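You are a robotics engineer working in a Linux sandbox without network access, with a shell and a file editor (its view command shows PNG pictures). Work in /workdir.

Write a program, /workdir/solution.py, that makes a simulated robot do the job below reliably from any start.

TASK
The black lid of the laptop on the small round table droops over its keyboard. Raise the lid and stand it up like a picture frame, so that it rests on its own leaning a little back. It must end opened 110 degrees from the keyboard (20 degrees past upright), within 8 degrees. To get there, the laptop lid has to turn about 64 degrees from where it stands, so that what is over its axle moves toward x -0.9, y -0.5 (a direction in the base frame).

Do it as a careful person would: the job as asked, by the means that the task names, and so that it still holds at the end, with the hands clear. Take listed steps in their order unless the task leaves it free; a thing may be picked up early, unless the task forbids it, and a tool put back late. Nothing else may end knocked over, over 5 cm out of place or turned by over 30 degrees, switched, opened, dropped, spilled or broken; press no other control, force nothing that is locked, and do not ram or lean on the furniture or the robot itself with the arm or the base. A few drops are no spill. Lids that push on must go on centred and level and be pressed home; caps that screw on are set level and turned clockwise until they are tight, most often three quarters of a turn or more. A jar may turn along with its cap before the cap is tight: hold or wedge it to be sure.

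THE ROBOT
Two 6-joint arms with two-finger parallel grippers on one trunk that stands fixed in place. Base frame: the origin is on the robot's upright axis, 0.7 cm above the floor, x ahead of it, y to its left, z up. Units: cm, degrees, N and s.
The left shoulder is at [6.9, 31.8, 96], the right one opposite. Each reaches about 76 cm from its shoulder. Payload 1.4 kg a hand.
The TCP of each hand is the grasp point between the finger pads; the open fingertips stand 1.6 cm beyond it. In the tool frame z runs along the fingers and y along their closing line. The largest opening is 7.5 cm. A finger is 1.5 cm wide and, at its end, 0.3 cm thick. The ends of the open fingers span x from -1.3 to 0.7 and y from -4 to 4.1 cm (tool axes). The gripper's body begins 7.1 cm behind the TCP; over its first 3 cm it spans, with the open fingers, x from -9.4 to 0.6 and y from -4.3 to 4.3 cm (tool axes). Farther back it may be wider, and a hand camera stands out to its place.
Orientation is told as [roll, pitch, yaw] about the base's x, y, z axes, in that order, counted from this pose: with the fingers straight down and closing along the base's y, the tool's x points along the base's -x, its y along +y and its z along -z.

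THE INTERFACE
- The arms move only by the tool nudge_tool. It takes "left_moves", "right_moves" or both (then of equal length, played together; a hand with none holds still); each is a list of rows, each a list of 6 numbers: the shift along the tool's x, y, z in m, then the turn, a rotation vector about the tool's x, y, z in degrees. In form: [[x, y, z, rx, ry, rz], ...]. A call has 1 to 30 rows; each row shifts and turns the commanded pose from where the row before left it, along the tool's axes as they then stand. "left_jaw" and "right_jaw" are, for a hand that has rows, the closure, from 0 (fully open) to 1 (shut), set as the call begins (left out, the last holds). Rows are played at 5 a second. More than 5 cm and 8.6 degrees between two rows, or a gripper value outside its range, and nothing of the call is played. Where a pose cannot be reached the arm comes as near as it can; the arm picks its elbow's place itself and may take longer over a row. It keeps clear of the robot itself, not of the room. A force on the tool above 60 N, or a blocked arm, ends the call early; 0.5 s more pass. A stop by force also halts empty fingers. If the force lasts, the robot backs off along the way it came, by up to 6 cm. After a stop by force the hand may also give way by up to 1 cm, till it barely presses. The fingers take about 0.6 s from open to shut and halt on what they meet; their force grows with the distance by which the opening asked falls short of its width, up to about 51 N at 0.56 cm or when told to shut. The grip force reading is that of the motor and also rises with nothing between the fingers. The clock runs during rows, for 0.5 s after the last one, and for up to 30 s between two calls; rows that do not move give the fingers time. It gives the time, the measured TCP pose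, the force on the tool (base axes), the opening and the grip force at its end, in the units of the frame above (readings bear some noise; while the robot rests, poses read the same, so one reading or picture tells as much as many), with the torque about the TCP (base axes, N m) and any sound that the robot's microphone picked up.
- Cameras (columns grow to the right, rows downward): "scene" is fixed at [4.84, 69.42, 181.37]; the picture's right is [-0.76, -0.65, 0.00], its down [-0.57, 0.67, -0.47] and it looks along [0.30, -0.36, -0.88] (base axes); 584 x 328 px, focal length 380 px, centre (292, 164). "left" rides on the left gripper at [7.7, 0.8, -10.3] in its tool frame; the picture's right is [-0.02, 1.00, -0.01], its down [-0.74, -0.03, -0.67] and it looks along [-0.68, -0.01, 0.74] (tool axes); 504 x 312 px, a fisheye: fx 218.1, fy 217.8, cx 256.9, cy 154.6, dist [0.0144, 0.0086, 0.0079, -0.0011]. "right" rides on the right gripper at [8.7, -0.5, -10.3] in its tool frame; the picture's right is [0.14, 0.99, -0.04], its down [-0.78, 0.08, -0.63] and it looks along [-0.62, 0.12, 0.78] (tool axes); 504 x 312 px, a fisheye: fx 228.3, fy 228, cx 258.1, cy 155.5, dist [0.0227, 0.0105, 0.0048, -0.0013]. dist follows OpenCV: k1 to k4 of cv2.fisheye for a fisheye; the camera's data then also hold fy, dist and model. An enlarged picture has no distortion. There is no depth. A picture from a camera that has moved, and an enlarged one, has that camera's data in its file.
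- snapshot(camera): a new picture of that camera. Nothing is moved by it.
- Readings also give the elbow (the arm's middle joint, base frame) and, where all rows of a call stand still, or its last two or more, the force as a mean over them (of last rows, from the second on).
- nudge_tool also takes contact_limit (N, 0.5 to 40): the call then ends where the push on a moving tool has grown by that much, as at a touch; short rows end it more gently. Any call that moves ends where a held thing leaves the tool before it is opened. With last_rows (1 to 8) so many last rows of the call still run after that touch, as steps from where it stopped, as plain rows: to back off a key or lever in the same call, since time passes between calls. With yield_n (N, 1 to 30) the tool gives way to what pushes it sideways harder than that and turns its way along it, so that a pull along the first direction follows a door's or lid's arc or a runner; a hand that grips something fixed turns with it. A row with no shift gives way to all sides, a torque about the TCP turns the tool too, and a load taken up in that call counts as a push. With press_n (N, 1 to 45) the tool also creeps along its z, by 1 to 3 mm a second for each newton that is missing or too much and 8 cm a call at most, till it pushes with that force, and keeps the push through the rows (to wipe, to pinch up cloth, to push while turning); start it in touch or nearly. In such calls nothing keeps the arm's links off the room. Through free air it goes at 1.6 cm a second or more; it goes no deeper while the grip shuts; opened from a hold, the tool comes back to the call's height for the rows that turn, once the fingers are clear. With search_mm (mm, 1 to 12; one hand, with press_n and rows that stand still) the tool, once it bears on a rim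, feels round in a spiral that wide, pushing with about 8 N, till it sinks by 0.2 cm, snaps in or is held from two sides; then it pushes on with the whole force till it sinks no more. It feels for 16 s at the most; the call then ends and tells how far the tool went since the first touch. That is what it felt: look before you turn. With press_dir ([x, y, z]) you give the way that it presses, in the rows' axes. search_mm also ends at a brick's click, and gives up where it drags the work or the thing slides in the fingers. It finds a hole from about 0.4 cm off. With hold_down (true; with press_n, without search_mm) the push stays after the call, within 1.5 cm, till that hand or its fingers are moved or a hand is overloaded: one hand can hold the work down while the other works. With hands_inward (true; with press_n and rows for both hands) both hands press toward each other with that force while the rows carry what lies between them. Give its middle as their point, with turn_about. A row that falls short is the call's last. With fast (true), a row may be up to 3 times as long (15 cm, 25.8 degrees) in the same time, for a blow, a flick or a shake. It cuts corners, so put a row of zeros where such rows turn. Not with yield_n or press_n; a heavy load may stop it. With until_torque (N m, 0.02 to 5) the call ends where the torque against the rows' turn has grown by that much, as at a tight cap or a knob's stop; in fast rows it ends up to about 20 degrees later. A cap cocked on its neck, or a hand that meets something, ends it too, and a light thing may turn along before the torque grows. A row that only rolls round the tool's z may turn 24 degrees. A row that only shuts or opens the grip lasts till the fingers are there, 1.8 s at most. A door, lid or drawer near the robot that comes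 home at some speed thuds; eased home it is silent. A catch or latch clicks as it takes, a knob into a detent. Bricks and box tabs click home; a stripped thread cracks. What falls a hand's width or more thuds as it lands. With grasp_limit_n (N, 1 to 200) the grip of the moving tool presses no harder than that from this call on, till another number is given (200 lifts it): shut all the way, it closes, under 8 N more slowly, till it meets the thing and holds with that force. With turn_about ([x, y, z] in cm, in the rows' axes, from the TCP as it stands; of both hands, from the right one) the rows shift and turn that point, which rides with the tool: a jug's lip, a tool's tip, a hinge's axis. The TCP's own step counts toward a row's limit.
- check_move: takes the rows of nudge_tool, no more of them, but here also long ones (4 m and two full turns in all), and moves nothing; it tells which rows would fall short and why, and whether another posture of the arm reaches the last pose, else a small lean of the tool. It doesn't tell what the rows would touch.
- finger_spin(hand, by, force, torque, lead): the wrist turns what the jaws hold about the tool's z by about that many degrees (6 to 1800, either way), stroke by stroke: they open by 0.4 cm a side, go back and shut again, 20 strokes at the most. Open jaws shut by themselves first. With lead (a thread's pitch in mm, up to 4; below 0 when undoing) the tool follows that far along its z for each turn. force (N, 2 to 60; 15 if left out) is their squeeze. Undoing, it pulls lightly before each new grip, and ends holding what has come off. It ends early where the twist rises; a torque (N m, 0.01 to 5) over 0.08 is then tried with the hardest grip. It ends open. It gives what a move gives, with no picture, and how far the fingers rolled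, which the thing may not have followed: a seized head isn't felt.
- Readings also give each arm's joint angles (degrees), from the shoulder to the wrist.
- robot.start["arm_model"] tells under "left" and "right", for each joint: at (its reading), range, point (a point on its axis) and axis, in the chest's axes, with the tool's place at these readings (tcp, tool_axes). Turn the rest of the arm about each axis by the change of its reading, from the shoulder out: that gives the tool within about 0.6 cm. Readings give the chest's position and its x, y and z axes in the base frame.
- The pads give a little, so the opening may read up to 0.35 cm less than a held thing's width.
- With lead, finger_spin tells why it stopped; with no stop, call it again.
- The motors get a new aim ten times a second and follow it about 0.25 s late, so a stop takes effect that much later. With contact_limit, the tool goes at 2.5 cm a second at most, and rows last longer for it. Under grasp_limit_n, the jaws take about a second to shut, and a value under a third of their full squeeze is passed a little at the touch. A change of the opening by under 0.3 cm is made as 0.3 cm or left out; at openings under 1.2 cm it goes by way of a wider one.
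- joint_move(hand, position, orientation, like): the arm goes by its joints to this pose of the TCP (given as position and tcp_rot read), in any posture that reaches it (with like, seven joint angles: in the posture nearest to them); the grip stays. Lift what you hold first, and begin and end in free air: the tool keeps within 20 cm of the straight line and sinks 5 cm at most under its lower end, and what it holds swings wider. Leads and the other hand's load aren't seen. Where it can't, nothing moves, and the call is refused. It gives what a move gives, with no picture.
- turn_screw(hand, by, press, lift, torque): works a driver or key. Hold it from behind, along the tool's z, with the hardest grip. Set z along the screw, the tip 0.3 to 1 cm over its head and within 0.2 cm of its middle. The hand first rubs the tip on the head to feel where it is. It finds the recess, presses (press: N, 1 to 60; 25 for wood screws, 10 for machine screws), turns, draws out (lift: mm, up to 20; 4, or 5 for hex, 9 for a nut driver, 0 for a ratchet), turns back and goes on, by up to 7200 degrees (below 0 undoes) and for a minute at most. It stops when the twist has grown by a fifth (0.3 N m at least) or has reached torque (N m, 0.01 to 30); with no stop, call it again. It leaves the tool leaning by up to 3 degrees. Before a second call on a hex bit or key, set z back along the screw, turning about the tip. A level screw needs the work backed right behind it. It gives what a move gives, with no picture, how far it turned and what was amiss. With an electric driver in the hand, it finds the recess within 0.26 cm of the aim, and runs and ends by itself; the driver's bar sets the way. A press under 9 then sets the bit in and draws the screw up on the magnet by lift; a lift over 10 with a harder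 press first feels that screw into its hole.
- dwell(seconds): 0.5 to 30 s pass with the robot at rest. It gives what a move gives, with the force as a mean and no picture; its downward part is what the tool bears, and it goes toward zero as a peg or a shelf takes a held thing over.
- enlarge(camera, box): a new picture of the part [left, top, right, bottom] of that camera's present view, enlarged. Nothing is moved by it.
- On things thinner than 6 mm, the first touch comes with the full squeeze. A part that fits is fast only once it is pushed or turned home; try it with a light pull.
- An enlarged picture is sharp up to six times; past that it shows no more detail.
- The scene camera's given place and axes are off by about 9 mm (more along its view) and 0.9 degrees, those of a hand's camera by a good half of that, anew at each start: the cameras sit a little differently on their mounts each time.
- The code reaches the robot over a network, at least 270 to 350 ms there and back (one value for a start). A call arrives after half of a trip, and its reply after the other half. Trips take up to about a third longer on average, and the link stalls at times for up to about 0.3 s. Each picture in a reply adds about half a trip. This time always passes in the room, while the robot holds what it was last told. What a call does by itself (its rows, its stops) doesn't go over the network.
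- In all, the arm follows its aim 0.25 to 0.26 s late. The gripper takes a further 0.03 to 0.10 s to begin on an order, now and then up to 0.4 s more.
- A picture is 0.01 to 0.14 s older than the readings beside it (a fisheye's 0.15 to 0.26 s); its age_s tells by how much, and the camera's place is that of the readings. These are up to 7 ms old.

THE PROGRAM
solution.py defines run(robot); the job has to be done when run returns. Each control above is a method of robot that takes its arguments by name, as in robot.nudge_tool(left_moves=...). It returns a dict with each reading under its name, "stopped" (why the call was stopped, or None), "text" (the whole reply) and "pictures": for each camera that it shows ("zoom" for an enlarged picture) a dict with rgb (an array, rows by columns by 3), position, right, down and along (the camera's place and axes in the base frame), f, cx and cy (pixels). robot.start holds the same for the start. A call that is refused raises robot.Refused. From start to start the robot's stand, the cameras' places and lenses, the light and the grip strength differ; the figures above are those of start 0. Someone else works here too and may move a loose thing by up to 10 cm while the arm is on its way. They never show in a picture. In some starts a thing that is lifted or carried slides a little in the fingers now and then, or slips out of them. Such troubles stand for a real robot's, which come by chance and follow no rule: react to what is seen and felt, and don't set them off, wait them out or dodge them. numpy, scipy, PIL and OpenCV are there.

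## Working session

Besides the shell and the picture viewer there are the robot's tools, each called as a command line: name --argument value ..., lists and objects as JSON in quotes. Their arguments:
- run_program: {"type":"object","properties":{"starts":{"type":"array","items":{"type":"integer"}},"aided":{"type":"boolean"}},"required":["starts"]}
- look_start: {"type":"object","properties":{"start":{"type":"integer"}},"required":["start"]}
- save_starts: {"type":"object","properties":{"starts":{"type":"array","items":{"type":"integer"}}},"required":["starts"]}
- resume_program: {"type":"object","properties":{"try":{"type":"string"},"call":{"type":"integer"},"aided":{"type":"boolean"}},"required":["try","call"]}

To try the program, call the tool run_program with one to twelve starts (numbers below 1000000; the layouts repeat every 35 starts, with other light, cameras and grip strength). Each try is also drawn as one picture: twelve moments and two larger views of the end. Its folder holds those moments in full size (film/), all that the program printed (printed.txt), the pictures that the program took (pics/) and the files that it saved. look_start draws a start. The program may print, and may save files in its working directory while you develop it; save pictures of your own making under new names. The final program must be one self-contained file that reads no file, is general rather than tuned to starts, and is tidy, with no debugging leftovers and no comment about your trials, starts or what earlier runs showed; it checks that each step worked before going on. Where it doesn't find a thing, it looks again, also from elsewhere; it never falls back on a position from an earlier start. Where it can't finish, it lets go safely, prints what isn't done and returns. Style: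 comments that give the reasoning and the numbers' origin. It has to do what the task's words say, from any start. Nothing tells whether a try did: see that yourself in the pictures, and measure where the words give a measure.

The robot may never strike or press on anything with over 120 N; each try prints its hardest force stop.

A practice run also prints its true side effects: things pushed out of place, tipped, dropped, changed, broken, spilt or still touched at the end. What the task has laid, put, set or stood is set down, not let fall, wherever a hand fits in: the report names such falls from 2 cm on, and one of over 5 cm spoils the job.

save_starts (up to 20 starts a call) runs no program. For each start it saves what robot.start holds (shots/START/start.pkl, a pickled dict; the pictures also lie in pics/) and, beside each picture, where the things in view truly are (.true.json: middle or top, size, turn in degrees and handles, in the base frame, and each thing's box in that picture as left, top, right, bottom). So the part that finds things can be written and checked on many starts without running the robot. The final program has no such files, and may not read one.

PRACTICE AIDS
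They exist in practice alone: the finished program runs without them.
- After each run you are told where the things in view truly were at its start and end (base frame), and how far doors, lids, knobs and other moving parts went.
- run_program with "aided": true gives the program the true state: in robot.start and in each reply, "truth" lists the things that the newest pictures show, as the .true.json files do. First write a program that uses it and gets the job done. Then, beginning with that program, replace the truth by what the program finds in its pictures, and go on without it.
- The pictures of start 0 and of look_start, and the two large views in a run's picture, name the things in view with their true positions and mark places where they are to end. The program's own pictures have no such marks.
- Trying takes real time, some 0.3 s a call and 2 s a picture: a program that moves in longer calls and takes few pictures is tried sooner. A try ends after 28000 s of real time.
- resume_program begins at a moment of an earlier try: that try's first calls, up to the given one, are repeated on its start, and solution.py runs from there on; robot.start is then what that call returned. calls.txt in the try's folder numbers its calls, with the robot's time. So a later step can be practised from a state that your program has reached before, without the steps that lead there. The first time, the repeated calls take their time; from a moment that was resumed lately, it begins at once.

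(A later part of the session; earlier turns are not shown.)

```bash
cd /workdir && ls && wc -l src/* && cat src/1_head.py && cat src/3_arm.py
```

```text
__pycache__
aided.py
an1.py
an2.py
an3.py
an4.py
an5.py
batch.py
build.py
cal.py
core.py
core_hook.py
core_old.py
core_v3.py
core_v4.py
core_v5.py
dev.py
e1.py
e2.py
e3.py
e4.py
e5.py
e6.py
ed.py
exp1.py
exp2.py
exp3.py
exp4.py
exp5.py
exp6.py
exp7.py
eyes.py
final.py
final_v1.py
geo.py
job.py
job_hook.py
job_old.py
job_ratchet.py
job_v3.py
job_v4.py
job_v5.py
kin.py
lever.py
lib.py
ov.py
photo.py
pics
rect.py
replay.py
rp.py
runs
s1.py
s2.py
s3.py
s4.py
s5.py
sheet.py
sheet2.py
sheet3.py
shots
sim.py
solution.py
src
src_v1
st10.py
st11.py
st12.py
st13.py
st14.py
st15.py
st16.py
st17.py
st18.py
st19.py
st20.py
st21.py
st22.py
st4.py
st5.py
st6.py
st7.py
st8.py
st9.py
start0
study1.py
study2.py
study3.py
t.py
tab.py
top.py
top2.py
tr.py
try1.py
try2.py
wrap.py
   97 src/1_head.py
  190 src/2_see.py
  295 src/3_arm.py
  513 src/4_job.py
 1095 total
"""Stand the drooping lid of a laptop up at 110 degrees.

The laptop lies loose with the back of its lid toward the robot, and its hinge may take several times
the 1 N m that the weight of its base can answer. So it is opened as a person would open it: a right
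fingertip holds the palm rest down while the left hand draws the lid's top edge back. Two things help
where the left hand cannot get its fingers well behind that edge. The right hand first wedges the lid
up from beneath. If that is not enough, the laptop is drawn nearer, and put back once it is open.

Units are cm, degrees, N and N m. Places on the laptop are given in its own frame: from the middle of
the hinge, x toward the front edge of its base, y along the hinge to the robot's left, and z up.
"""
from collections import namedtuple
from contextlib import contextmanager, suppress

import cv2
import numpy as np
from scipy.optimize import least_squares
from scipy.spatial.transform import Rotation

LOG = lambda *a, **k: None
P = {}  # LOG(
GOAL, TOLERANCE = 110., 8.
UP = np.array([0., 0., 1.])

# The laptop's build, as measured in close pictures. The screen and the back of the lid lie a little
# off the plane through the hinge's axis. Boxes are given by two corners, the lid's in its own axes.
LID_LENGTH, HALF_WIDTH, SCREEN, BACK, BASE_DEPTH, BASE_HEIGHT = 22.2, 14.8, .4, .9, 22.9, 1.5
LID = np.array([[-.2, -HALF_WIDTH, SCREEN], [LID_LENGTH, HALF_WIDTH, BACK]])
BASE = np.array([[.1, -HALF_WIDTH, -BASE_HEIGHT], [BASE_DEPTH, HALF_WIDTH, 0]])
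DECK = np.array([[.1, -HALF_WIDTH, -.001], [BASE_DEPTH, HALF_WIDTH, 0]])
KEYS = np.array([[2.35, -13.55, 0], [13.35, 13.55, .001]])
CENTRE = np.array([BASE_DEPTH / 2, 0, 0])
# Where the right fingertip bears: on the palm rest, between the keys and the cable at the front edge.
SEAT = np.array([14.5, -11, 0])


class Halted(Exception):
    """A step cannot go on. The hands draw back, and the job goes on from what is then seen."""


class GivenUp(Exception):
    """The job cannot be finished."""


def turn(axis, degrees):
    """The rotation matrix about a unit axis."""
    x, y, z = axis
    cross, angle = np.array([[0, -z, y], [z, 0, -x], [-y, x, 0]]), np.radians(degrees)
    return np.eye(3) + np.sin(angle) * cross + (1 - np.cos(angle)) * cross @ cross


def degrees_of(rotation):
    return Rotation.from_matrix(rotation).as_rotvec(degrees=True)


def unit(vectors):
    return vectors / np.linalg.norm(vectors, axis=-1, keepdims=True)


def bearing(point):
    return np.degrees(np.arctan2(point[1], point[0]))


def lid_axes(angle):
    """The lid's axes in the laptop's frame, as rows: up the lid, along the hinge, out of its back."""
    return turn([0, 1, 0], angle)


class Laptop:
    """Where the hinge is, which way the laptop faces, how far its lid is open and its front raised."""

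    def __init__(self, hinge, yaw, angle, tilt=0):
        self.hinge, self.yaw, self.angle, self.tilt = np.array(hinge, float), yaw, angle, tilt
        self.axes = turn(UP, yaw) @ lid_axes(tilt).T

    @classmethod
    def of(cls, numbers):
        return cls(numbers[:3], *numbers[3:5])

    def numbers(self):
        return np.r_[self.hinge, self.yaw, self.angle]

    def world(self, points):
        return self.hinge + np.asarray(points) @ self.axes.T

    def local(self, points):
        return (np.asarray(points) - self.hinge) @ self.axes

    def middle(self):
        """Halfway between the centres of base and lid: the point for a camera to look at."""
        return self.world((CENTRE + LID_LENGTH / 2 * lid_axes(self.angle)[0]) / 2)

    def opened(self, angle, tilt=0):
        return Laptop(self.hinge, self.yaw, angle, tilt)

    def shifted(self, shift):
        return Laptop(self.world(shift), self.yaw, self.angle)
# --------------------------------------------------------------------------------------------- arms

JOINTS = [0, 1, 3, 4, 5, 6]  # the third of the seven readings never moves
# The joints give like springs, so a hand pushes by being aimed beyond what it touches. These rates
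# (N m a radian) come from the force readings set against how far the joints then lag.
STIFFNESS = np.array([80., 80., 80., 10., 10., 10.])
FLEX = .075  # the links bend by this share of the lag on top of it, unseen by the motors
# An arm counts as blocked once one joint lags by 28.6 degrees, or its strain comes to about 40: the
# tool's lag in cm plus half its lag in degrees.
MAX_LAG, MAX_STRAIN = 26, 37.5
OPEN = 7.5
FULL_GRIP = 200  # lifts the limit on the grip


class Arm:
    """An arm's kinematics and give. Its postures are arrays of the six joint angles."""

    def __init__(self, start, side):
        self.side, self.mirror = side, -1 if side == 'left' else 1
        model = start['arm_model'][side]
        chest, axes = np.array(start['chest position']), np.array(start['chest axes'])
        self.at = np.array(model['at'])[JOINTS]
        self.points = np.array(model['point'])[JOINTS] @ axes + chest
        self.axes = unit(np.array(model['axis'])[JOINTS] @ axes)
        self.tcp = np.array(model['tcp']) @ axes + chest
        self.tool = Rotation.from_matrix((np.array(model['tool_axes']) @ axes).T).as_matrix()
        # Margins leave the joints room to push, and keep the elbow from stretching or folding fully.
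        low, high = np.array(model['range'])[JOINTS].T
        self.low, self.high = low + [8, 8, 22, 8, 8, 8], high - [8, 8, 27, 18, 8, 3]
        self.aim = self.at.copy()
        self.read(start)

    def read(self, reply):
        self.joints = np.array(reply[self.side + '_joint angles'])[JOINTS]
        self.width = reply[self.side + '_width']
        self.force = np.array(reply[self.side + '_contact_force'])
        self.torque = np.array(reply[self.side + '_wrist_torque'])

    def chain(self, q):
        """The TCP, the tool's axes as columns, and a point and the axis of each joint."""
        rot, shift, points, axes = np.eye(3), np.zeros(3), [], []
        for point, axis, angle in zip(self.points, self.axes, q - self.at):
            points.append(rot @ point + shift)
            axes.append(rot @ axis)
            step = turn(axis, angle)
            shift, rot = shift + rot @ (point - step @ point), rot @ step
        return rot @ self.tcp + shift, rot @ self.tool, np.array(points), np.array(axes)

    def pose(self, q):
        return self.chain(q)[:2]

    def place(self, q, on_tool=(0, 0, 0)):
        p, r = self.pose(q)
        return p + np.asarray(on_tool) @ r.T

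    def bent(self):
        """The posture that the arm truly has under its load."""
        return self.joints - FLEX * (self.aim - self.joints)

    def balls(self, q, opening):
        """Centres and radii of balls that cover the fingers, the gripper, its camera and the forearm."""
        points = self.chain(q)[2]
        finger = np.array([[0, 0, 1, .8], [-1.5, 0, -2.5, 2], [-1.5, 1.4, -7, 2.5], [-7.5, 1.4, -7, 2.5]])
        finger[:, 1] += opening / 2
        hand = np.vstack([finger, finger * [1, -1, 1, 1],
                          [[-4.5, 0, -12, 3.5], [-4.5, 0, -17, 3.5], [4, 0, -12, 1], [9, 0, -11.8, 2.5]]])
        links = np.vstack([np.linspace(points[2], points[3], 5), (points[3] + points[4]) / 2])
        return np.vstack([self.place(q, hand[:, :3]), links]), np.r_[hand[:, 3], [4] * len(links)]

    def solve(self, errors, seed, hold=.01):
        """The posture near the seed that makes the errors least."""
        seed = np.asarray(seed, float)
        return least_squares(lambda q: np.r_[errors(q), hold * (q - seed)], np.clip(seed, self.low + .1, self.high - .1),
                             bounds=(self.low, self.high), xtol=1e-4, ftol=1e-4).x

    def reach(self, point, rot, seed, on_tool=(0, 0, 0), cm_per_degree=.1):
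        def errors(q):
            p, r = self.pose(q)
            return np.r_[p + r @ on_tool - point, cm_per_degree * degrees_of(rot.T @ r)]
        return self.solve(errors, seed, .001)

    def shifted(self, q, shift):
        p, r = self.pose(q)
        return self.reach(p + shift, r, q)

    def lead(self, q, point, force, moment=(0, 0, 0)):
        """How far beyond a posture the joints must be aimed to put this load on that point."""
        _, _, points, axes = self.chain(q)
        torques = np.sum(axes * (np.cross((point - points) / 100, force) + moment), axis=1)
        return np.degrees(torques / STIFFNESS) * (1 + FLEX)

    def strain(self, aim):
        (p0, r0), (p1, r1) = self.pose(self.joints), self.pose(aim)
        return np.linalg.norm(p1 - p0) + np.linalg.norm(degrees_of(r0.T @ r1)) / 2

    def share(self, q, lead):
        """The share of a lead that the arm can give without counting as blocked."""
        for share in np.linspace(1, 0, 41):
            aim = q + share * lead
            if np.abs(aim - self.joints).max() <= MAX_LAG and self.strain(aim) <= MAX_STRAIN:
                break
        return share

    def pushing(self, q, on_tool, force):
        lead = self.lead(q, self.place(q, on_tool), force)
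        return q + self.share(q, lead) * lead

    def went_slack(self):
        """Has the robot dropped a far aim? The shoulder then bears much less than its lag would give."""
        lag = (self.aim - self.joints)[1]
        borne = -self.lead(self.joints, self.place(self.joints), self.force, self.torque)[1]
        return self.strain(self.aim) > 25 and lag > 7 and borne < .3 * lag


class Rig:
    """Both arms, moved together by their joints."""

    def __init__(self, robot):
        self.robot = robot
        self.left, self.right = Arm(robot.start, 'left'), Arm(robot.start, 'right')

    def move(self, goals, jaws=None, step=3., wait=0, **options):
        """Aim each arm at its goal, in rows of at most step cm and 2.2 times as many degrees."""
        count = 1
        while True:
            paths = {arm: [arm.pose(q) for q in np.linspace(arm.aim, goal, count + 1)] for arm, goal in goals.items()}
            rows = {arm: np.array([[*(r0.T @ (p1 - p0) / 100), *degrees_of(r0.T @ r1)]
                                   for (p0, r0), (p1, r1) in zip(path, path[1:])] + [[0] * 6] * wait)
                    for arm, path in paths.items()}
            longest = (np.linalg.norm(np.vstack(list(rows.values())).reshape(-1, 2, 3), axis=2) * [100, 1 / 2.2]).max()
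            if longest <= step:
                break
            count = max(count + 1, int(count * longest / step))
        for arm, opening in (jaws or {}).items():
            options[arm.side + '_jaw'] = float(np.clip(1 - opening / OPEN, 0, 1))
        for first in range(0, count + wait, 30):
            moves = {arm.side + '_moves': rows[arm][first:first + 30].tolist() for arm in goals}
            reply = self.robot.nudge_tool(**moves, **options)
            if reply['stopped']:
                break
        for arm in (self.left, self.right):
            arm.read(reply)
            arm.aim = goals.get(arm, arm.aim)
        if reply['stopped'] or any(arm.went_slack() for arm in goals):
            for arm in goals:  # a stop puts the aim where the hand is
                arm.aim = arm.joints + np.clip(FLEX * (arm.aim - arm.joints), -2, 2)
            raise Halted(reply['stopped'] or 'the arms went slack')


# ----------------------------------------------------------------------------------- hand postures

# From the laptop's middle, along and across the robot's line to it. From so high up most of the lid
# stands against the table, and the two cameras see it from behind and from the side.
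EYES = dict(left=[-21, 18, 46], right=[-16, -32, 39])
CAMERA = np.array([9, 0, -11.8])  # the middle of a hand camera's housing, in tool axes
FINGERTIP = np.array([0, 0, 1.6])
# The right hand as a wedge under the lid: stage, opening, yaw, pitch, roll. It goes in lying flat,
# low enough for a lid at 45 degrees. With its tip kept on the seat it then rolls upright and opens,
# so that the top corner of the gripper, its heel, rises.
WEDGE = np.array([[0, 0, 74, 26, 68], [2, 0, 76, 36, 32], [3, 0, 82, 39, 13],
                  [4, 4, 85, 39, 12], [5, OPEN, 86, 39, 11], [6, OPEN, 88, 42, 2]])
MAX_SKEW = 77  # any flatter, and the far finger lands on the lid's back instead of behind its edge


def pointing(laptop, yaw, pitch, roll):
    """Tool axes with the fingers turned left of the laptop's x by yaw, and down by pitch."""
    return laptop.axes @ Rotation.from_euler('ZYZ', [yaw, 90 + pitch, roll], degrees=True).as_matrix()


def view_pose(arm, target, aside=(0, 0, 0)):
    """Show the target in the part of the hand's picture that lies beside the shut fingers."""
    eye = target + turn(UP, bearing(target)) @ np.add(EYES[arm.side], aside)

    def errors(q):
        p, r = arm.pose(q)
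        camera = p + r @ CAMERA
        return np.r_[.3 * (camera - eye), 40 * (unit((target - camera) @ r) - [-.4, .49 * arm.mirror, .775])]
    return arm.solve(errors, [20, 10, 70, 50, 90, -60])


def lower_tip(opening):
    return np.array([.7, -opening / 2 - .25, 1.6])


def heel(opening):
    return np.array([-9.4, max(4.3, opening / 2 + 2.8), -7])


def wedge_pose(arm, laptop, stage, spot, seed=None):
    """The posture and opening for a stage of the wedge, with the camera kept off the table and the lid."""
    opening, yaw, pitch, roll = (np.interp(stage, WEDGE[:, 0], column) for column in WEDGE.T[1:])
    wanted, tip = pointing(laptop, yaw, pitch, roll), lower_tip(opening)

    def errors(q):
        p, r = arm.pose(q)
        off, (_, across, up) = laptop.axes.T @ (r - wanted), r @ (CAMERA - tip) @ laptop.axes
        return np.r_[2 * (p + r @ tip - laptop.world(spot)), 30 * off[2, 1],
                     [5, 5, 10] * off[:, 2], 3 * max(0, 2.4 - up), max(0, across + 9)]
    return arm.solve(errors, [5, 70, 45, 20, 45, 15 - laptop.tilt] if seed is None else seed, .002), opening


def backstop_pose(arm, laptop, spot):
    """Shut fingers pointing at the rear edge of the base, steeper where the arm would be cramped."""
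    point = laptop.world(spot)
    seed = [arm.mirror * bearing(point - arm.points[0]), 60, 90, -30, 97, -85]
    return arm.reach(point, pointing(laptop, 20 * arm.mirror, 33, 90), seed, FINGERTIP, cm_per_degree=.02)


def pad_normal(arm, rot):
    """From the far finger, which goes behind the lid, toward the near one."""
    return rot[:, 1] * arm.mirror


def skew_of(arm, rot, laptop):
    """The angle between the pads and the lid. A far or low lid can only be taken askew."""
    along, _, normal = lid_axes(laptop.angle) @ (pad_normal(arm, rot) @ laptop.axes)
    return np.degrees(np.arctan2(-along, normal))


def bite(arm, skew, shut=0):
    """Where the lid's edge lies on the far pad: 3.5 cm in, or as deep as the near finger allows.

    At shut 0 the jaws are wide open; at 1 the near fingertip touches the lid's back.
    """
    skew, thickness = np.radians(np.clip(skew, 5, MAX_SKEW - 1)), BACK - SCREEN
    depth = min(3.5, OPEN / np.tan(skew) - thickness / np.sin(skew))
    opening = OPEN + shut * (depth * np.tan(skew) + thickness / np.cos(skew) - OPEN)
    return FINGERTIP + [-.3, -arm.mirror * opening / 2, -depth]


def hook_pose(arm, laptop, across, seed=(25, 65, 30, 50, 88, -65), shut=0, wrist=66, least=6):
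    """The posture astride the lid's top edge with the skew nearest to least, and that skew.

    The wrist is bent no further than given, since it must be aimed further still to pull.
    """
    edge = [LID_LENGTH, across, SCREEN] @ lid_axes(laptop.angle)

    def errors(q):
        p, r = arm.pose(q)
        skew = skew_of(arm, r, laptop)
        return np.r_[[10, 2, 10] * (laptop.local(p + r @ bite(arm, skew, shut)) - edge),
                     [30, 3] * (laptop.axes[:, 1] @ r[:, 1:]), .05 * (skew - least), .5 * max(0, q[3] - wrist)]
    q = arm.solve(errors, seed)
    return q, skew_of(arm, arm.pose(q)[1], laptop)


class Hook:
    """A hand astride the lid's top edge, and the torque that it has found the lid to need.

    Its angles are the lid's to the table, whether the base lies flat or not.
    """

    def __init__(self, arm, laptop, across):
        self.arm, self.laptop, self.across, self.angle = arm, laptop, across, laptop.angle
        self.q, self.skew = hook_pose(arm, laptop, across)
        self.torque = self.shut = 0
        self.radius = self.first_radius = LID_LENGTH

    def pad(self):
        return self.laptop.local(self.arm.place(self.arm.bent(), bite(self.arm, self.skew) * [1, self.arm.width / OPEN, 1]))

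    def feel(self):
        edge = self.pad()[::2]
        self.angle, self.radius = bearing(edge), np.linalg.norm(edge)

    def hauling(self, ahead):
        """How the hand puts its torque on a lid so many degrees further on: aim, shove, opening and grip.

        A skewed pad would slide off the edge, so the hand also pushes down along the lid, enough to keep
        its force within a friction cone of 17 degrees, or a wider one where the arm is too weak for that.
        Shut fingers add a couple between the far pad and the near tip, which does not shove the laptop.
        """
        arm, torque, laptop = self.arm, self.torque, self.laptop.opened(self.angle + ahead)
        # The harder the pull, the more of the wrist's range is kept for aiming beyond the posture.
        q, skew = hook_pose(arm, laptop, self.across, self.q, self.shut, np.interp(torque, [1.5, 3.5], [66, 56]))
        along, hinge, normal = lid_axes(laptop.angle)
        pad = bite(arm, skew, self.shut)
        span = np.hypot(2 * pad[1], FINGERTIP[2] - pad[2]) / 100
        by_couple = np.interp(skew, [20, 35, 55, 68], [.9 * torque, .55 * torque - .8, .45 * torque - .7, 0])
        couple = np.clip(by_couple / span, 3, 40) * (self.shut == 1)
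        force = (torque - couple * span) * 100 / LID_LENGTH
        for cone in range(17, 36, 3):
            inward = 2 + max((force + couple + 3) * np.tan(np.radians(skew + ahead - cone)), .7 * force, 4 * self.shut)
            inward += np.clip(6 * (self.radius - self.first_radius), 0, 6)  # the pad has begun to slide
            if self.shut < 1:
                inward = min(inward, (force + 3) * np.tan(np.radians(min(80, skew + 10))))
            push = force * normal - inward * along
            lead = arm.lead(q, arm.place(q, pad), laptop.axes @ push, -couple * span * laptop.axes @ hinge)
            share = arm.share(q, lead)
            if share == 1:
                break
        self.q, self.skew, self.torque = q, skew, share * torque
        grip = ((force + 2 * couple) * np.cos(np.radians(skew)) + inward * np.sin(np.radians(skew))) / 2
        grip = max(8, grip * np.interp(skew, [10, 20], [1.4, 1]))
        return q + share * lead, -push[0], *((0, float(grip)) if self.shut == 1 else (2 * pad[1], FULL_GRIP))
```

```bash
cd /workdir && cat src/4_job.py
```

```text
# ---------------------------------------------------------------------------------- getting about

TRUNK = np.array([[-12, -36, 0], [12, 36, 102]])
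# The other things stand left of the laptop's own place: tall ones beside it, low ones nearer by.
CLUTTER = np.array([[[2, 16, 0], [40, 60, 34]], [[-16, 16, 0], [40, 60, 9]]])
ASIDES = ([0, 0, 0], [-6, -6, 0], [6, -8, -5], [0, 8, 3])  # other viewpoints, for a look that fails
WELL_SEEN = 1.5 * CHANCE


def box_distance(points, box):
    beyond = np.maximum(box[0] - points, points - box[1])
    return np.linalg.norm(np.maximum(beyond, 0), axis=1) + np.minimum(beyond.max(axis=1), 0)


def apart(a, b):
    return np.linalg.norm(a.world(CENTRE) - b.world(CENTRE))


class Watcher(Rig):
    """Keeps track of the laptop, and takes the hands past it."""

    def __init__(self, robot):
        super().__init__(robot)
        table = find_table(robot.start['pictures'].values())
        # Until it has been seen, a laptop with an upright lid in mid-table stands in for it.
        self.laptop = self.home = Laptop(table + BASE_HEIGHT * UP, bearing(table), 90)
        self.slips = {}
        self.busy = False  # a hand has left its viewpoint since the last look

    def other(self, arm):
        return self.left if arm is self.right else self.right

    def travel(self, arm, goal, opening=0):
        """Go straight if that is clear of everything by 3 cm, else by way of one or two sampled postures."""
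        other = self.other(arm)
        others, sizes = other.balls(other.joints, other.width)

        def room(q):
            centres, radii = arm.balls(q, max(opening, arm.width))
            local = self.laptop.local(centres)
            return np.min([box_distance(local @ lid_axes(self.laptop.angle).T, LID), box_distance(local, BASE),
                           centres[:, 2] - self.laptop.hinge[2], box_distance(centres, TRUNK),
                           *(box_distance(self.home.local(centres), box) for box in CLUTTER),
                           (np.linalg.norm(centres[:, None] - others, axis=2) - sizes).min(axis=1)] - radii)

        def clear(a, b):
            return all(room(q) > need for q in np.linspace(a, b, 2 + int(np.abs(b - a).max() / 4)))

        start = arm.aim
        need = min(3, room(start) - .3, room(goal) - .3)
        spread = np.random.default_rng(0).normal(size=(600, 6)) * np.linspace(0, 1, 600)[:, None] ** .5
        outward, inward = [start], [goal]
        for q in np.clip((start + goal) / 2 + spread * [30, 40, 50, 50, 40, 40], arm.low, arm.high):
            pairs = []
            if clear(q, start):
                outward.append(q)
                pairs += [(q, b) for b in inward]
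            if clear(q, goal):
                inward.append(q)
                pairs += [(a, q) for a in outward]
            way = next((pair for pair in pairs if clear(*pair)), None)
            if way:
                for stop in (*way, goal):
                    if stop is not arm.aim:
                        self.move({arm: stop}, {arm: opening})
                return
        raise Halted(f'the {arm.side} hand finds no clear way')

    def sight(self, arms, anew=False):
        """The laptop as the scene camera and these hands now show it, or None if they do not.

        Its height and the cameras' slips are found anew only at first, when both hands are free.
        """
        views = {}
        for name, arm in [('scene', None)] + [(arm.side, arm) for arm in arms]:
            picture = self.robot.snapshot(camera=name)['pictures'][name]
            pivot, doubt = (arm.place(arm.joints), HAND_DOUBT) if arm else (np.array(picture['position']), SCENE_DOUBT)
            known = (np.zeros(7), doubt) if anew else (self.slips[name], doubt / 4)
            views[name] = View(picture, self.laptop.middle(), pivot, *known)
        search = (44, np.arange(36, 90, 6), 3) if anew else (20, np.arange(self.home.angle - 6, 130, 6), .01)
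        fit = locate(list(views.values()), self.laptop, *search)
        LOG(self, 'sight', views=views, fit=fit)
        if max(fit.shares[1:]) < WELL_SEEN:
            return None
        if anew:
            self.slips = dict(zip(views, fit.slips))
        return fit.laptop

    def observe(self, anew=False):
        """Draw the hands back and look; if that fails, look from elsewhere."""
        arms = [self.right, self.left]
        for aside in ASIDES:
            for arm in arms:
                self.travel(arm, view_pose(arm, self.laptop.middle(), aside))
            seen = self.sight(arms, anew)
            if seen:
                self.laptop, self.home, self.busy = seen, seen if anew else self.home, False
                return
        raise GivenUp('the laptop cannot be made out')

    def approach(self, arm, goal, opening=0):
        """Travel, and let the other hand see whether someone has moved the laptop meanwhile."""
        before = self.laptop

        def moved(seen):  # the bounds are about three times the scatter of a look
            return not seen or apart(seen, before) > 1.7 or abs(seen.yaw - before.yaw) > 4

        self.travel(arm, goal, opening)
        if not self.busy and moved(self.sight([self.other(arm)])):
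            self.observe()
            if moved(self.laptop):
                self.home = Laptop.of(self.home.numbers() + self.laptop.numbers() - before.numbers())
                raise Halted('the laptop has been moved')
            self.laptop = before
            self.travel(arm, goal, opening)
        self.busy = True


# -------------------------------------------------------------------------------------------- steps

# From the seat: the right hand comes in from the side, over the laptop's plug and under its lid.
WAY_IN = ([-4, -14, 11], [-2, -10, 4.5], [-.5, -4, 3], [0, 0, 1.7])
WAY_OUT = ([0, 0, 1.5], [0, -3, 3], [-2, -15, 10])
PULL_ACROSS = -8  # pulling nearly in line with the seat does not twist the laptop round


class Holds(Watcher):
    """The ways in which a hand takes hold of the laptop. Each lets go again, also when it is halted."""

    def __init__(self, robot):
        super().__init__(robot)
        self.seat = SEAT

    def tip(self, laptop):
        return laptop.local(self.right.place(self.right.bent(), lower_tip(self.right.width)))

    def seated(self, stage=0, lift=0):
        return wedge_pose(self.right, self.laptop, stage, self.seat + lift * UP)[0]

    def pressing(self, force, stage=0, opening=0):
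        return self.right.pushing(self.seated(stage), lower_tip(opening), self.laptop.axes @ force)

    @contextmanager
    def holding_down(self):
        """Set the right fingertip on the palm rest; if the base lies flat, feel how high that is."""
        right, self.seat = self.right, SEAT
        outside, *way = (right.shifted(self.seated(), self.laptop.axes @ offset) for offset in WAY_IN)
        self.approach(right, outside)
        try:
            for q in way:
                self.move({right: q}, step=1.7)
            if not self.laptop.tilt:
                self.move({right: self.pressing([0, 0, -12])}, step=1.5, wait=1)
                tip = self.tip(self.laptop)
                LOG(self, 'seated', f=tip[0] * 10, h=tip[1] * 10, z=tip[2] * 10)
                if np.abs(tip - SEAT).max() > 3:
                    raise Halted('the fingertip has not found the palm rest')
                self.seat = np.r_[SEAT[:2], tip[2]]
            yield
            self.move({right: self.pressing([0, 0, -2])}, step=2)  # lifted under load, it would drag the laptop
        finally:
            for offset in WAY_OUT:
                self.move({right: right.shifted(self.seated(), self.laptop.axes @ offset)}, {right: 0}, step=2)

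    @contextmanager
    def backing(self, arm, across):
        """Put shut fingers behind the rear edge; yields their aim for a given shove on the laptop."""
        laptop = self.laptop
        # They go right down to the table first, so as not to slide over the thin base.
        above, low, down, home = (backstop_pose(arm, laptop, [-behind, across, height])
                                  for behind, height in ((4.5, 4), (2.5, 0), (2.5, -2.5), (0, -1.4)))
        self.travel(arm, above)
        try:
            for q in (low, down, home):
                self.move({arm: q}, step=1.5)
            yield lambda shove: arm.pushing(home, FINGERTIP, laptop.axes @ [max(1, shove - 3), 0, -4])
        finally:
            for q in (low, above):
                self.move({arm: q}, step=2)

    @contextmanager
    def astride(self, arm, across):
        """Put the open fingers over the lid's top edge; yields that hold."""
        hook = Hook(arm, self.laptop, across)
        q, rot = hook.q, arm.pose(hook.q)[1]
        gap, ahead = -pad_normal(arm, rot), rot[:, 2]  # the far finger passes 2 cm clear of the edge
        self.approach(arm, arm.shifted(q, 2 * gap - 8 * ahead + 2 * UP), OPEN)
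        try:
            self.move({arm: arm.shifted(q, 2 * gap - 3 * ahead)}, step=2)
            self.move({arm: arm.shifted(q, 2 * gap + .5 * ahead)}, step=1.5)
            if hook.skew > 60:  # the bite is shallow then: settle till the near finger rests on the lid
                self.move({arm: arm.shifted(q, .7 * gap + 1.2 * ahead - 1.5 * UP)}, step=1.5)
            self.move({arm: arm.pushing(q, [0, 0, 0], 3 * ahead - 3 * gap)}, step=1.5, wait=1)
            hook.feel()
            hook.first_radius = hook.radius
            LOG(self, 'straddled', skew=hook.skew, est=hook.angle, r=hook.radius * 10)
            yield hook
        finally:
            q = arm.bent()
            rot = arm.pose(q)[1]
            gap, ahead = -pad_normal(arm, rot) * np.interp(arm.width, [4, 7], [0, 2]), rot[:, 2]
            self.move({arm: q}, step=1, grasp_limit_n=8)  # unload first, so that the hand does not spring
            self.move({arm: arm.shifted(q, gap - ahead)}, {arm: OPEN}, step=.5, wait=2, grasp_limit_n=FULL_GRIP)
            self.move({arm: arm.shifted(q, gap - 8 * ahead + 2 * UP)}, step=2)
            LOG(self, 'off')


class Hands(Holds):
    """What the hands do to the laptop."""

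    def wedge(self):
        """Prise the lid up with the right hand's heel; tells whether the hand got through its stroke.

        The push on the sloping screen would shove the laptop toward the robot, so the left fingers
        back its rear edge.
        """
        left, right, laptop = self.left, self.right, self.laptop
        # The stroke begins at the stage where the heel is still just clear of the screen.
        stages = list(np.arange(6, np.interp(laptop.angle, [46, 54, 62], [1.6, 2.8, 3.6]), -.2))
        with self.holding_down(), self.backing(left, -10) as backing:
            self.move({right: self.seated(lift=1)}, step=2)
            self.move({right: self.seated(min(stages[-1] - .1, 3), .7)}, step=2)
            q, heave, trim, waited = self.seated(stages[-1]), 0., np.zeros(3), 0
            while waited < 12:
                q, opening = wedge_pose(right, laptop, stages[-1], self.seat, q)
                tip, top = right.place(q, [lower_tip(opening), heel(opening)])
                angle = bearing(laptop.local(top)[::2])
                normal = laptop.axes @ lid_axes(angle)[2]
                trim[2] = -12 - .7 * heave  # the tip bears down harder than the heel lifts
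                lead = right.lead(q, tip, laptop.axes @ trim) + right.lead(q, top, heave * normal)
                share = right.share(q, lead)
                heave *= share
                self.move({right: q + share * lead, left: backing(.85 * heave)},
                          {right: opening}, step=1.5, wait=1, grasp_limit_n=FULL_GRIP)
                lag = (top - right.place(right.bent(), heel(opening))) @ normal
                strayed = self.tip(laptop) - self.seat
                self.laptop = laptop.opened(max(angle, laptop.angle))
                LOG(self, 'wedge', s=stages[-1] * 100, heave=heave, sh=share * 100, lag=lag * 10, f=strayed[0] * 10, h=strayed[1] * 10, z=strayed[2] * 10)
                # The arm gives about 1 cm to 3 N, so this gain takes up a lag in one go.
                heave = max(0, heave + np.clip(3 * lag, -4, 3))
                trim = np.clip(trim - .5 * (strayed - [1.3 * lag, 0, 0]), -6, 6)
                waited += 1 if share == 1 else 4
                if strayed[2] > 1.2 or heave > 27 or len(stages) == 1 and lag < .5:
                    break
                if lag < .8 and len(stages) > 1:
                    stages.pop()
                    waited = 0
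            self.move({right: self.pressing([0, 0, -4], max(2, stages[-1] - 1.5), 6), left: backing(0)}, step=2)
            self.move({right: self.seated(2, 1)}, {right: 0}, step=2)
        return stages[-1] > 5.5

    def drag(self, arm, way, across, held=False):
        """Slide the laptop nearer by its lid's top edge, and a little away from the other things.

        When it is held, the right fingertip rides along and keeps it from rearing up or twisting.
        """
        laptop, turned = self.laptop, np.clip(self.home.yaw - self.laptop.yaw, -way, way)
        with self.astride(arm, across) as hook:
            def touching():
                return laptop.world([hook.pad(), self.tip(laptop)][:1 + held])

            spots, forces = laptop.local(touching()), np.array([[-2., 0], [0, 0]][:1 + held])
            aimed = waited = 0
            while waited < 9:
                self.laptop = Laptop(laptop.world([-aimed, -.15 * aimed, 0]), laptop.yaw + turned * aimed / way, laptop.angle)
                hook.q, hook.skew = hook_pose(arm, self.laptop, across, hook.q)
                # Bearing down like this keeps the pad on the edge, and is too little to shut a soft hinge.
                goals = {arm: arm.pushing(hook.q, bite(arm, hook.skew), laptop.axes @ [*forces[0], .45 * forces[0, 0] - 4])}
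                if held:
                    goals[self.right] = self.pressing([*forces[1], -12])
                self.move(goals, step=1.2)
                lags = (self.laptop.world(spots) - touching()) @ laptop.axes
                LOG(self, 'drag', d=aimed * 10, s=hook.skew, **{f'F{i}': v for i, v in enumerate(forces.ravel())}, **{f'e{i}': 10 * v for i, v in enumerate(lags.ravel())})
                forces = np.clip(forces + np.clip(1.5 * lags[:, :2], -2, 2), [-18 if held else -13, -4], [2, 4])
                following = lags[:, 0].min() > -1
                if np.abs(lags[:, 2]).max() > 2.5 or following and aimed == way:
                    break
                aimed, waited = (min(way, aimed + 1), 0) if following else (aimed, waited + 1)

    def haul(self, hook, target, helping=None):
        """Draw the lid up to 4 degrees toward the target, and raise or ease the torque by how it followed."""
        wanted, before = np.clip(target - hook.angle, -4, 4), hook.angle
        aim, shove, opening, grip = hook.hauling(wanted * np.interp(hook.skew, [40, 65], [1, .25]))
        goals = {self.left: aim, self.right: helping(shove)} if helping else {self.left: aim}
        self.move(goals, {self.left: opening}, step=1.5, wait=1, grasp_limit_n=grip)
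        hook.feel()
        change = np.clip(.16 * (.8 * wanted - hook.angle + before), -.55, .15 if 0 < hook.shut < 1 else .55)
        hook.torque = np.clip(hook.torque + change, 0, 6.5)

    def spread(self, hook, goal, sparing=False):
        """Haul the lid to the goal while the right fingertip presses the base flat; tells how that went.

        When sparing, it stops where a skewed hold would be apt to slip, since a better one is to be had.
        """
        flat, angle, tilt = hook.laptop, hook.angle, self.laptop.tilt
        first, felt, press, widest, waited = None, tilt, 0 if tilt else 30, angle - tilt, 0
        for _ in range(70):
            # Lid and base share the rest of the way; the base is aimed 4 degrees into the table.
            rest = np.clip((goal - hook.angle + felt - 4) / (goal - angle + tilt), 0, 1)
            low = rest * (tilt + 4) - 4
            press = np.clip(press + np.clip(.7 * (felt - low), -3, 3), 0 if tilt else 30, 30)
            if hook.shut or hook.torque > 2 and hook.skew < 52 and hook.angle < 85:
                hook.shut = min(1, hook.shut + .25)
            self.laptop = flat.opened(hook.angle - max(0, low), max(0, low))
            # The fingertip's friction takes a part of the left hand's shove.
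            self.haul(hook, goal + 1 - rest * (goal + 1 - angle),
                      lambda shove: self.pressing([np.clip(.45 * shove + 2, 0, (.1 if tilt else .25) * press), 0, -press]))
            tip = self.tip(flat) - self.seat[2] * UP
            felt, spot = bearing(tip[::2]), np.array([np.linalg.norm(tip[::2]), tip[1]])
            first = spot if first is None else first
            self.laptop = flat.opened(hook.angle - felt, felt) if felt > 4 else flat.opened(hook.angle)
            LOG(self, 'pull', s=hook.skew, T=hook.torque * 10, N=press, est=hook.angle, a=felt, r=hook.radius * 10, f=10 * spot[0], h=10 * spot[1])
            widest, waited = (hook.angle - felt, 0) if hook.angle - felt > widest + 1 else (widest, waited + 1)
            if hook.angle > goal - 1 and felt < 4:
                return 'open'
            if np.linalg.norm(spot - first) > (5 if tilt or hook.angle > 90 else 1.4):
                return 'slid'
            straining = sparing and hook.torque > np.interp(hook.skew, [45, 52, 70], [7, 3.3, 2.2])
            if straining or waited > 14 or abs(hook.radius - LID_LENGTH) > 3.5:
                break
        return 'stuck'

    def pull(self, sparing):
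        """Open the laptop as it lies."""
        laptop = self.laptop
        with self.holding_down():
            self.move({self.right: self.pressing([2, 0, -26])}, step=1.5)
            with self.astride(self.left, PULL_ACROSS) as hook:
                # Near the goal the felt angle's error stays as it is, so the seen angle can take it out.
                return self.spread(hook, GOAL + (hook.angle - laptop.angle) * (laptop.angle > 90), sparing)

    def unfold(self):
        """Open the laptop like a book, on its rear edge: the hands then push against each other.

        That needs little friction, and raising the front takes no more than the base's weight does.
        """
        flat = self.laptop
        with self.astride(self.left, PULL_ACROSS) as hook:
            first = hook.angle
            try:
                with self.backing(self.right, PULL_ACROSS) as backing:
                    for _ in range(30):
                        hook.shut = min(1, hook.shut + .25 * (hook.skew < 40))
                        hook.torque = min(2.2, hook.torque)
                        self.haul(hook, GOAL, backing)
                        self.laptop = flat.opened(flat.angle, hook.angle - first)
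                        LOG(self, 'rear', s=hook.skew, T=hook.torque * 10, est=hook.angle, r=hook.radius * 10)
                        if hook.shut == 1 and (hook.skew < 12 and self.laptop.tilt > 22 or hook.angle > 97):
                            break
                    else:
                        raise Halted('the laptop has not come up on its edge')
                    hook.torque = 1.1
                    self.haul(hook, hook.angle, backing)
                with self.holding_down():
                    LOG(self, 'rear')
                    outcome = self.spread(hook, GOAL - 3)
                    hook.torque = min(hook.torque, 1)
                    self.haul(hook, hook.angle, lambda shove: self.pressing([0, 0, -2]))
                    return outcome
            finally:
                level = hook.angle - self.laptop.tilt
                for _ in range(int(self.laptop.tilt / 2)):  # set it down, if it is still up
                    hook.torque = min(hook.torque, 1.1)
                    self.haul(hook, level - 2)
                self.laptop = flat.opened(level)

    def guide(self, end):
        """Pinch the middle of the lid's top edge, and lead the laptop to this place and angle."""
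        left, laptop, shape = self.left, self.laptop, dict(shut=1, wrist=70, least=0)
        with self.astride(left, 0) as hook:
            q = hook_pose(left, laptop, 0, hook.q, **shape)[0]
            self.move({left: q}, {left: 3}, step=1.5)
            self.move({left: q}, {left: 0}, wait=5, grasp_limit_n=35)
            LOG(self, 'pinched')
            if left.width < .2:
                raise Halted('the fingers have missed the lid')
            offset, way = left.bent() - q, end.numbers() - laptop.numbers()
            # The lead begins as 3 N against the table's friction, and then takes up whatever lag is left.
            lead = left.lead(q, laptop.hinge + 8 * UP, 3 * way[:3] / max(1, np.linalg.norm(way[:3])))
            count = 1 + int(np.linalg.norm(way / [2, 2, 2, 5, 5]))
            for share in np.minimum(np.arange(1, count + 8) / count, 1):
                self.laptop = Laptop.of(laptop.numbers() + share * way)
                q = hook_pose(left, self.laptop, 0, q, **shape)[0]
                self.move({left: q + left.share(q, lead) * lead}, step=.8)
                lead = np.clip(lead + .6 * (q + offset - left.bent()), -15, 15)
                LOG(self, 'guide', **{f'l{i}': v for i, v in enumerate(lead)}, lag=10 * np.linalg.norm(left.place(q + offset) - left.place(left.bent())))
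                if share == 1 and np.linalg.norm((left.place(q + offset) - left.place(left.bent()))[:2]) < .4:
                    break


# ---------------------------------------------------------------------------------------------- job

REACH, STRONG_REACH = 72.5, 66  # from the right shoulder to the seat: there it can press with 19 and 25 N
# How far the laptop may be drawn in for a better hold, and to get it within reach at all: the table
# behind it is free that far, and its rear corners come to the table's edge at 22 cm.
ROOM, MOST_ROOM = 11.5, 20
GOOD_SKEW = 32  # from here on a pinch holds the stiffest hinge; each cm nearer gains about 2.5 degrees


class Job(Hands):
    """Chooses each step from what the last look showed and from what the hands have found out."""

    def __init__(self, robot):
        super().__init__(robot)
        self.stiff = self.loose = False  # the hinge
        self.sticky = self.slippery = False  # the table
        self.wedged = self.guided = False
        self.drags, self.stroke = 0, 3.5

    def skew(self, arm, across):
        return hook_pose(arm, self.laptop, across)[1]

    def fetch(self, arm, way):
        """Draw the laptop nearer with one hand, by short strokes until it has been seen to slide.

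        Taking it to one side of its middle steers it, and walks it over a sticky table.
        """
        before, twist = self.laptop, self.home.yaw - self.laptop.yaw
        choices = (np.clip(twist / 3, -2, 2), -3) if not self.sticky else (5, 2) if twist > 4 else ()
        self.drag(arm, min(way, self.stroke), next((across for across in choices if self.skew(arm, across) < MAX_SKEW), -6))
        self.observe()
        self.loose = self.laptop.angle > before.angle + 5
        slid = apart(self.laptop, before) > .4 * min(way, self.stroke)
        self.sticky |= not (slid or self.loose)
        self.stroke = 3.5 if self.sticky else 8

    def improve_hold(self, way):
        """Draw the laptop nearer with both hands, or with the right till the left can get behind the lid."""
        self.drags += 1
        for across, most in ((-4, 62), (-2, 68), (0, 72), (2, MAX_SKEW - 1)):
            if self.skew(self.left, across) < most:
                with self.holding_down():
                    self.drag(self.left, min(way, 8 - across), across, held=True)
                return self.observe()
        self.fetch(self.right, way)

    def raise_lid(self):
        laptop = self.laptop
        distance = np.linalg.norm(laptop.world(SEAT) - self.right.points[1])
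        drawn = CENTRE[0] - self.home.local(laptop.world(CENTRE))[0]
        if distance > REACH and drawn < MOST_ROOM and self.skew(self.left, 0) < MAX_SKEW:
            return self.fetch(self.left, distance - REACH + 2)
        skew = self.skew(self.left, PULL_ACROSS)
        way = max(min(ROOM - drawn, (skew - GOOD_SKEW) / 2.5), min(MOST_ROOM - drawn, distance - STRONG_REACH))
        may_drag = way > 2.5 and self.drags < 4 + 3 * self.sticky
        may_wedge = not self.wedged and skew > (54 if self.stiff else 48) and laptop.angle < 64
        if may_wedge:
            self.wedged = True
            self.stiff |= not self.wedge()
        elif may_drag and (self.stiff or skew > 72):
            self.improve_hold(way)
            # Nearer by, the right arm is stronger, so the wedge is worth one more go at the end of the way.
            self.wedged = apart(self.laptop, self.home) < ROOM - 2.5
            return
        elif skew > MAX_SKEW + 1:
            raise GivenUp('the left hand cannot get behind the lid')
        else:
            outcome = self.unfold() if (self.slippery or P.get('book')) and not may_drag and laptop.angle < 85 else self.pull(sparing=may_drag)
            self.stiff |= outcome != 'open'
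            self.slippery |= outcome == 'slid' or outcome == 'stuck' and not may_drag
        self.observe()

    def step(self):
        """Do the next thing and look at what came of it; tells whether there was anything to do."""
        laptop, home = self.laptop, self.home
        if apart(laptop, home) > MOST_ROOM + 6 or abs(laptop.yaw - home.yaw) > 45:
            raise GivenUp('the laptop has slid too far to go on safely')
        # A look is good to about 1.5 degrees. While the lid is still to hand, less is put up with.
        short = GOAL - laptop.angle > (TOLERANCE - 1.5 if self.guided else 4.5)
        over = laptop.angle - GOAL > TOLERANCE - 2.5
        if short and not self.loose:
            self.raise_lid()
        elif short or over or apart(laptop, home) > 3.8 or abs(laptop.yaw - home.yaw) > 20:
            # The cable on the palm rest slips off when the laptop is drawn in, and is pushed ahead of it on
            # the way back. Stopping 2.5 cm short keeps both of them within 5 cm of their places.
            self.guided = True
            self.guide(home.shifted([-2.5, 0, 0]).opened(GOAL if short or over else laptop.angle))
            self.observe()
        else:
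            return False
        return True

    def work(self):
        for _ in range(2):  # the first look only aims the second
            self.observe(anew=True)
        unsure = False
        for _ in range(20):
            try:
                if unsure:
                    self.observe()
                unsure = False
                if not self.step():
                    return
            except Halted as why:
                print(f'A step was halted: {why}')
                unsure = True
        raise GivenUp('the steps have run out')

    def withdraw(self):
        for arm in (self.left, self.right):
            self.travel(arm, view_pose(arm, self.laptop.middle()))


def run(robot):
    job = Job(robot)
    try:
        job.work()
        print(f'Done: the lid stands at {job.laptop.angle:.0f} degrees.')
    except (GivenUp, Halted, robot.Refused) as why:
        print(f'Not done: {why}. The lid was last at {job.laptop.angle:.0f} degrees, '
              f'and the laptop {apart(job.laptop, job.home):.0f} cm from its place.')
        with suppress(Halted, robot.Refused):
            job.withdraw()
```

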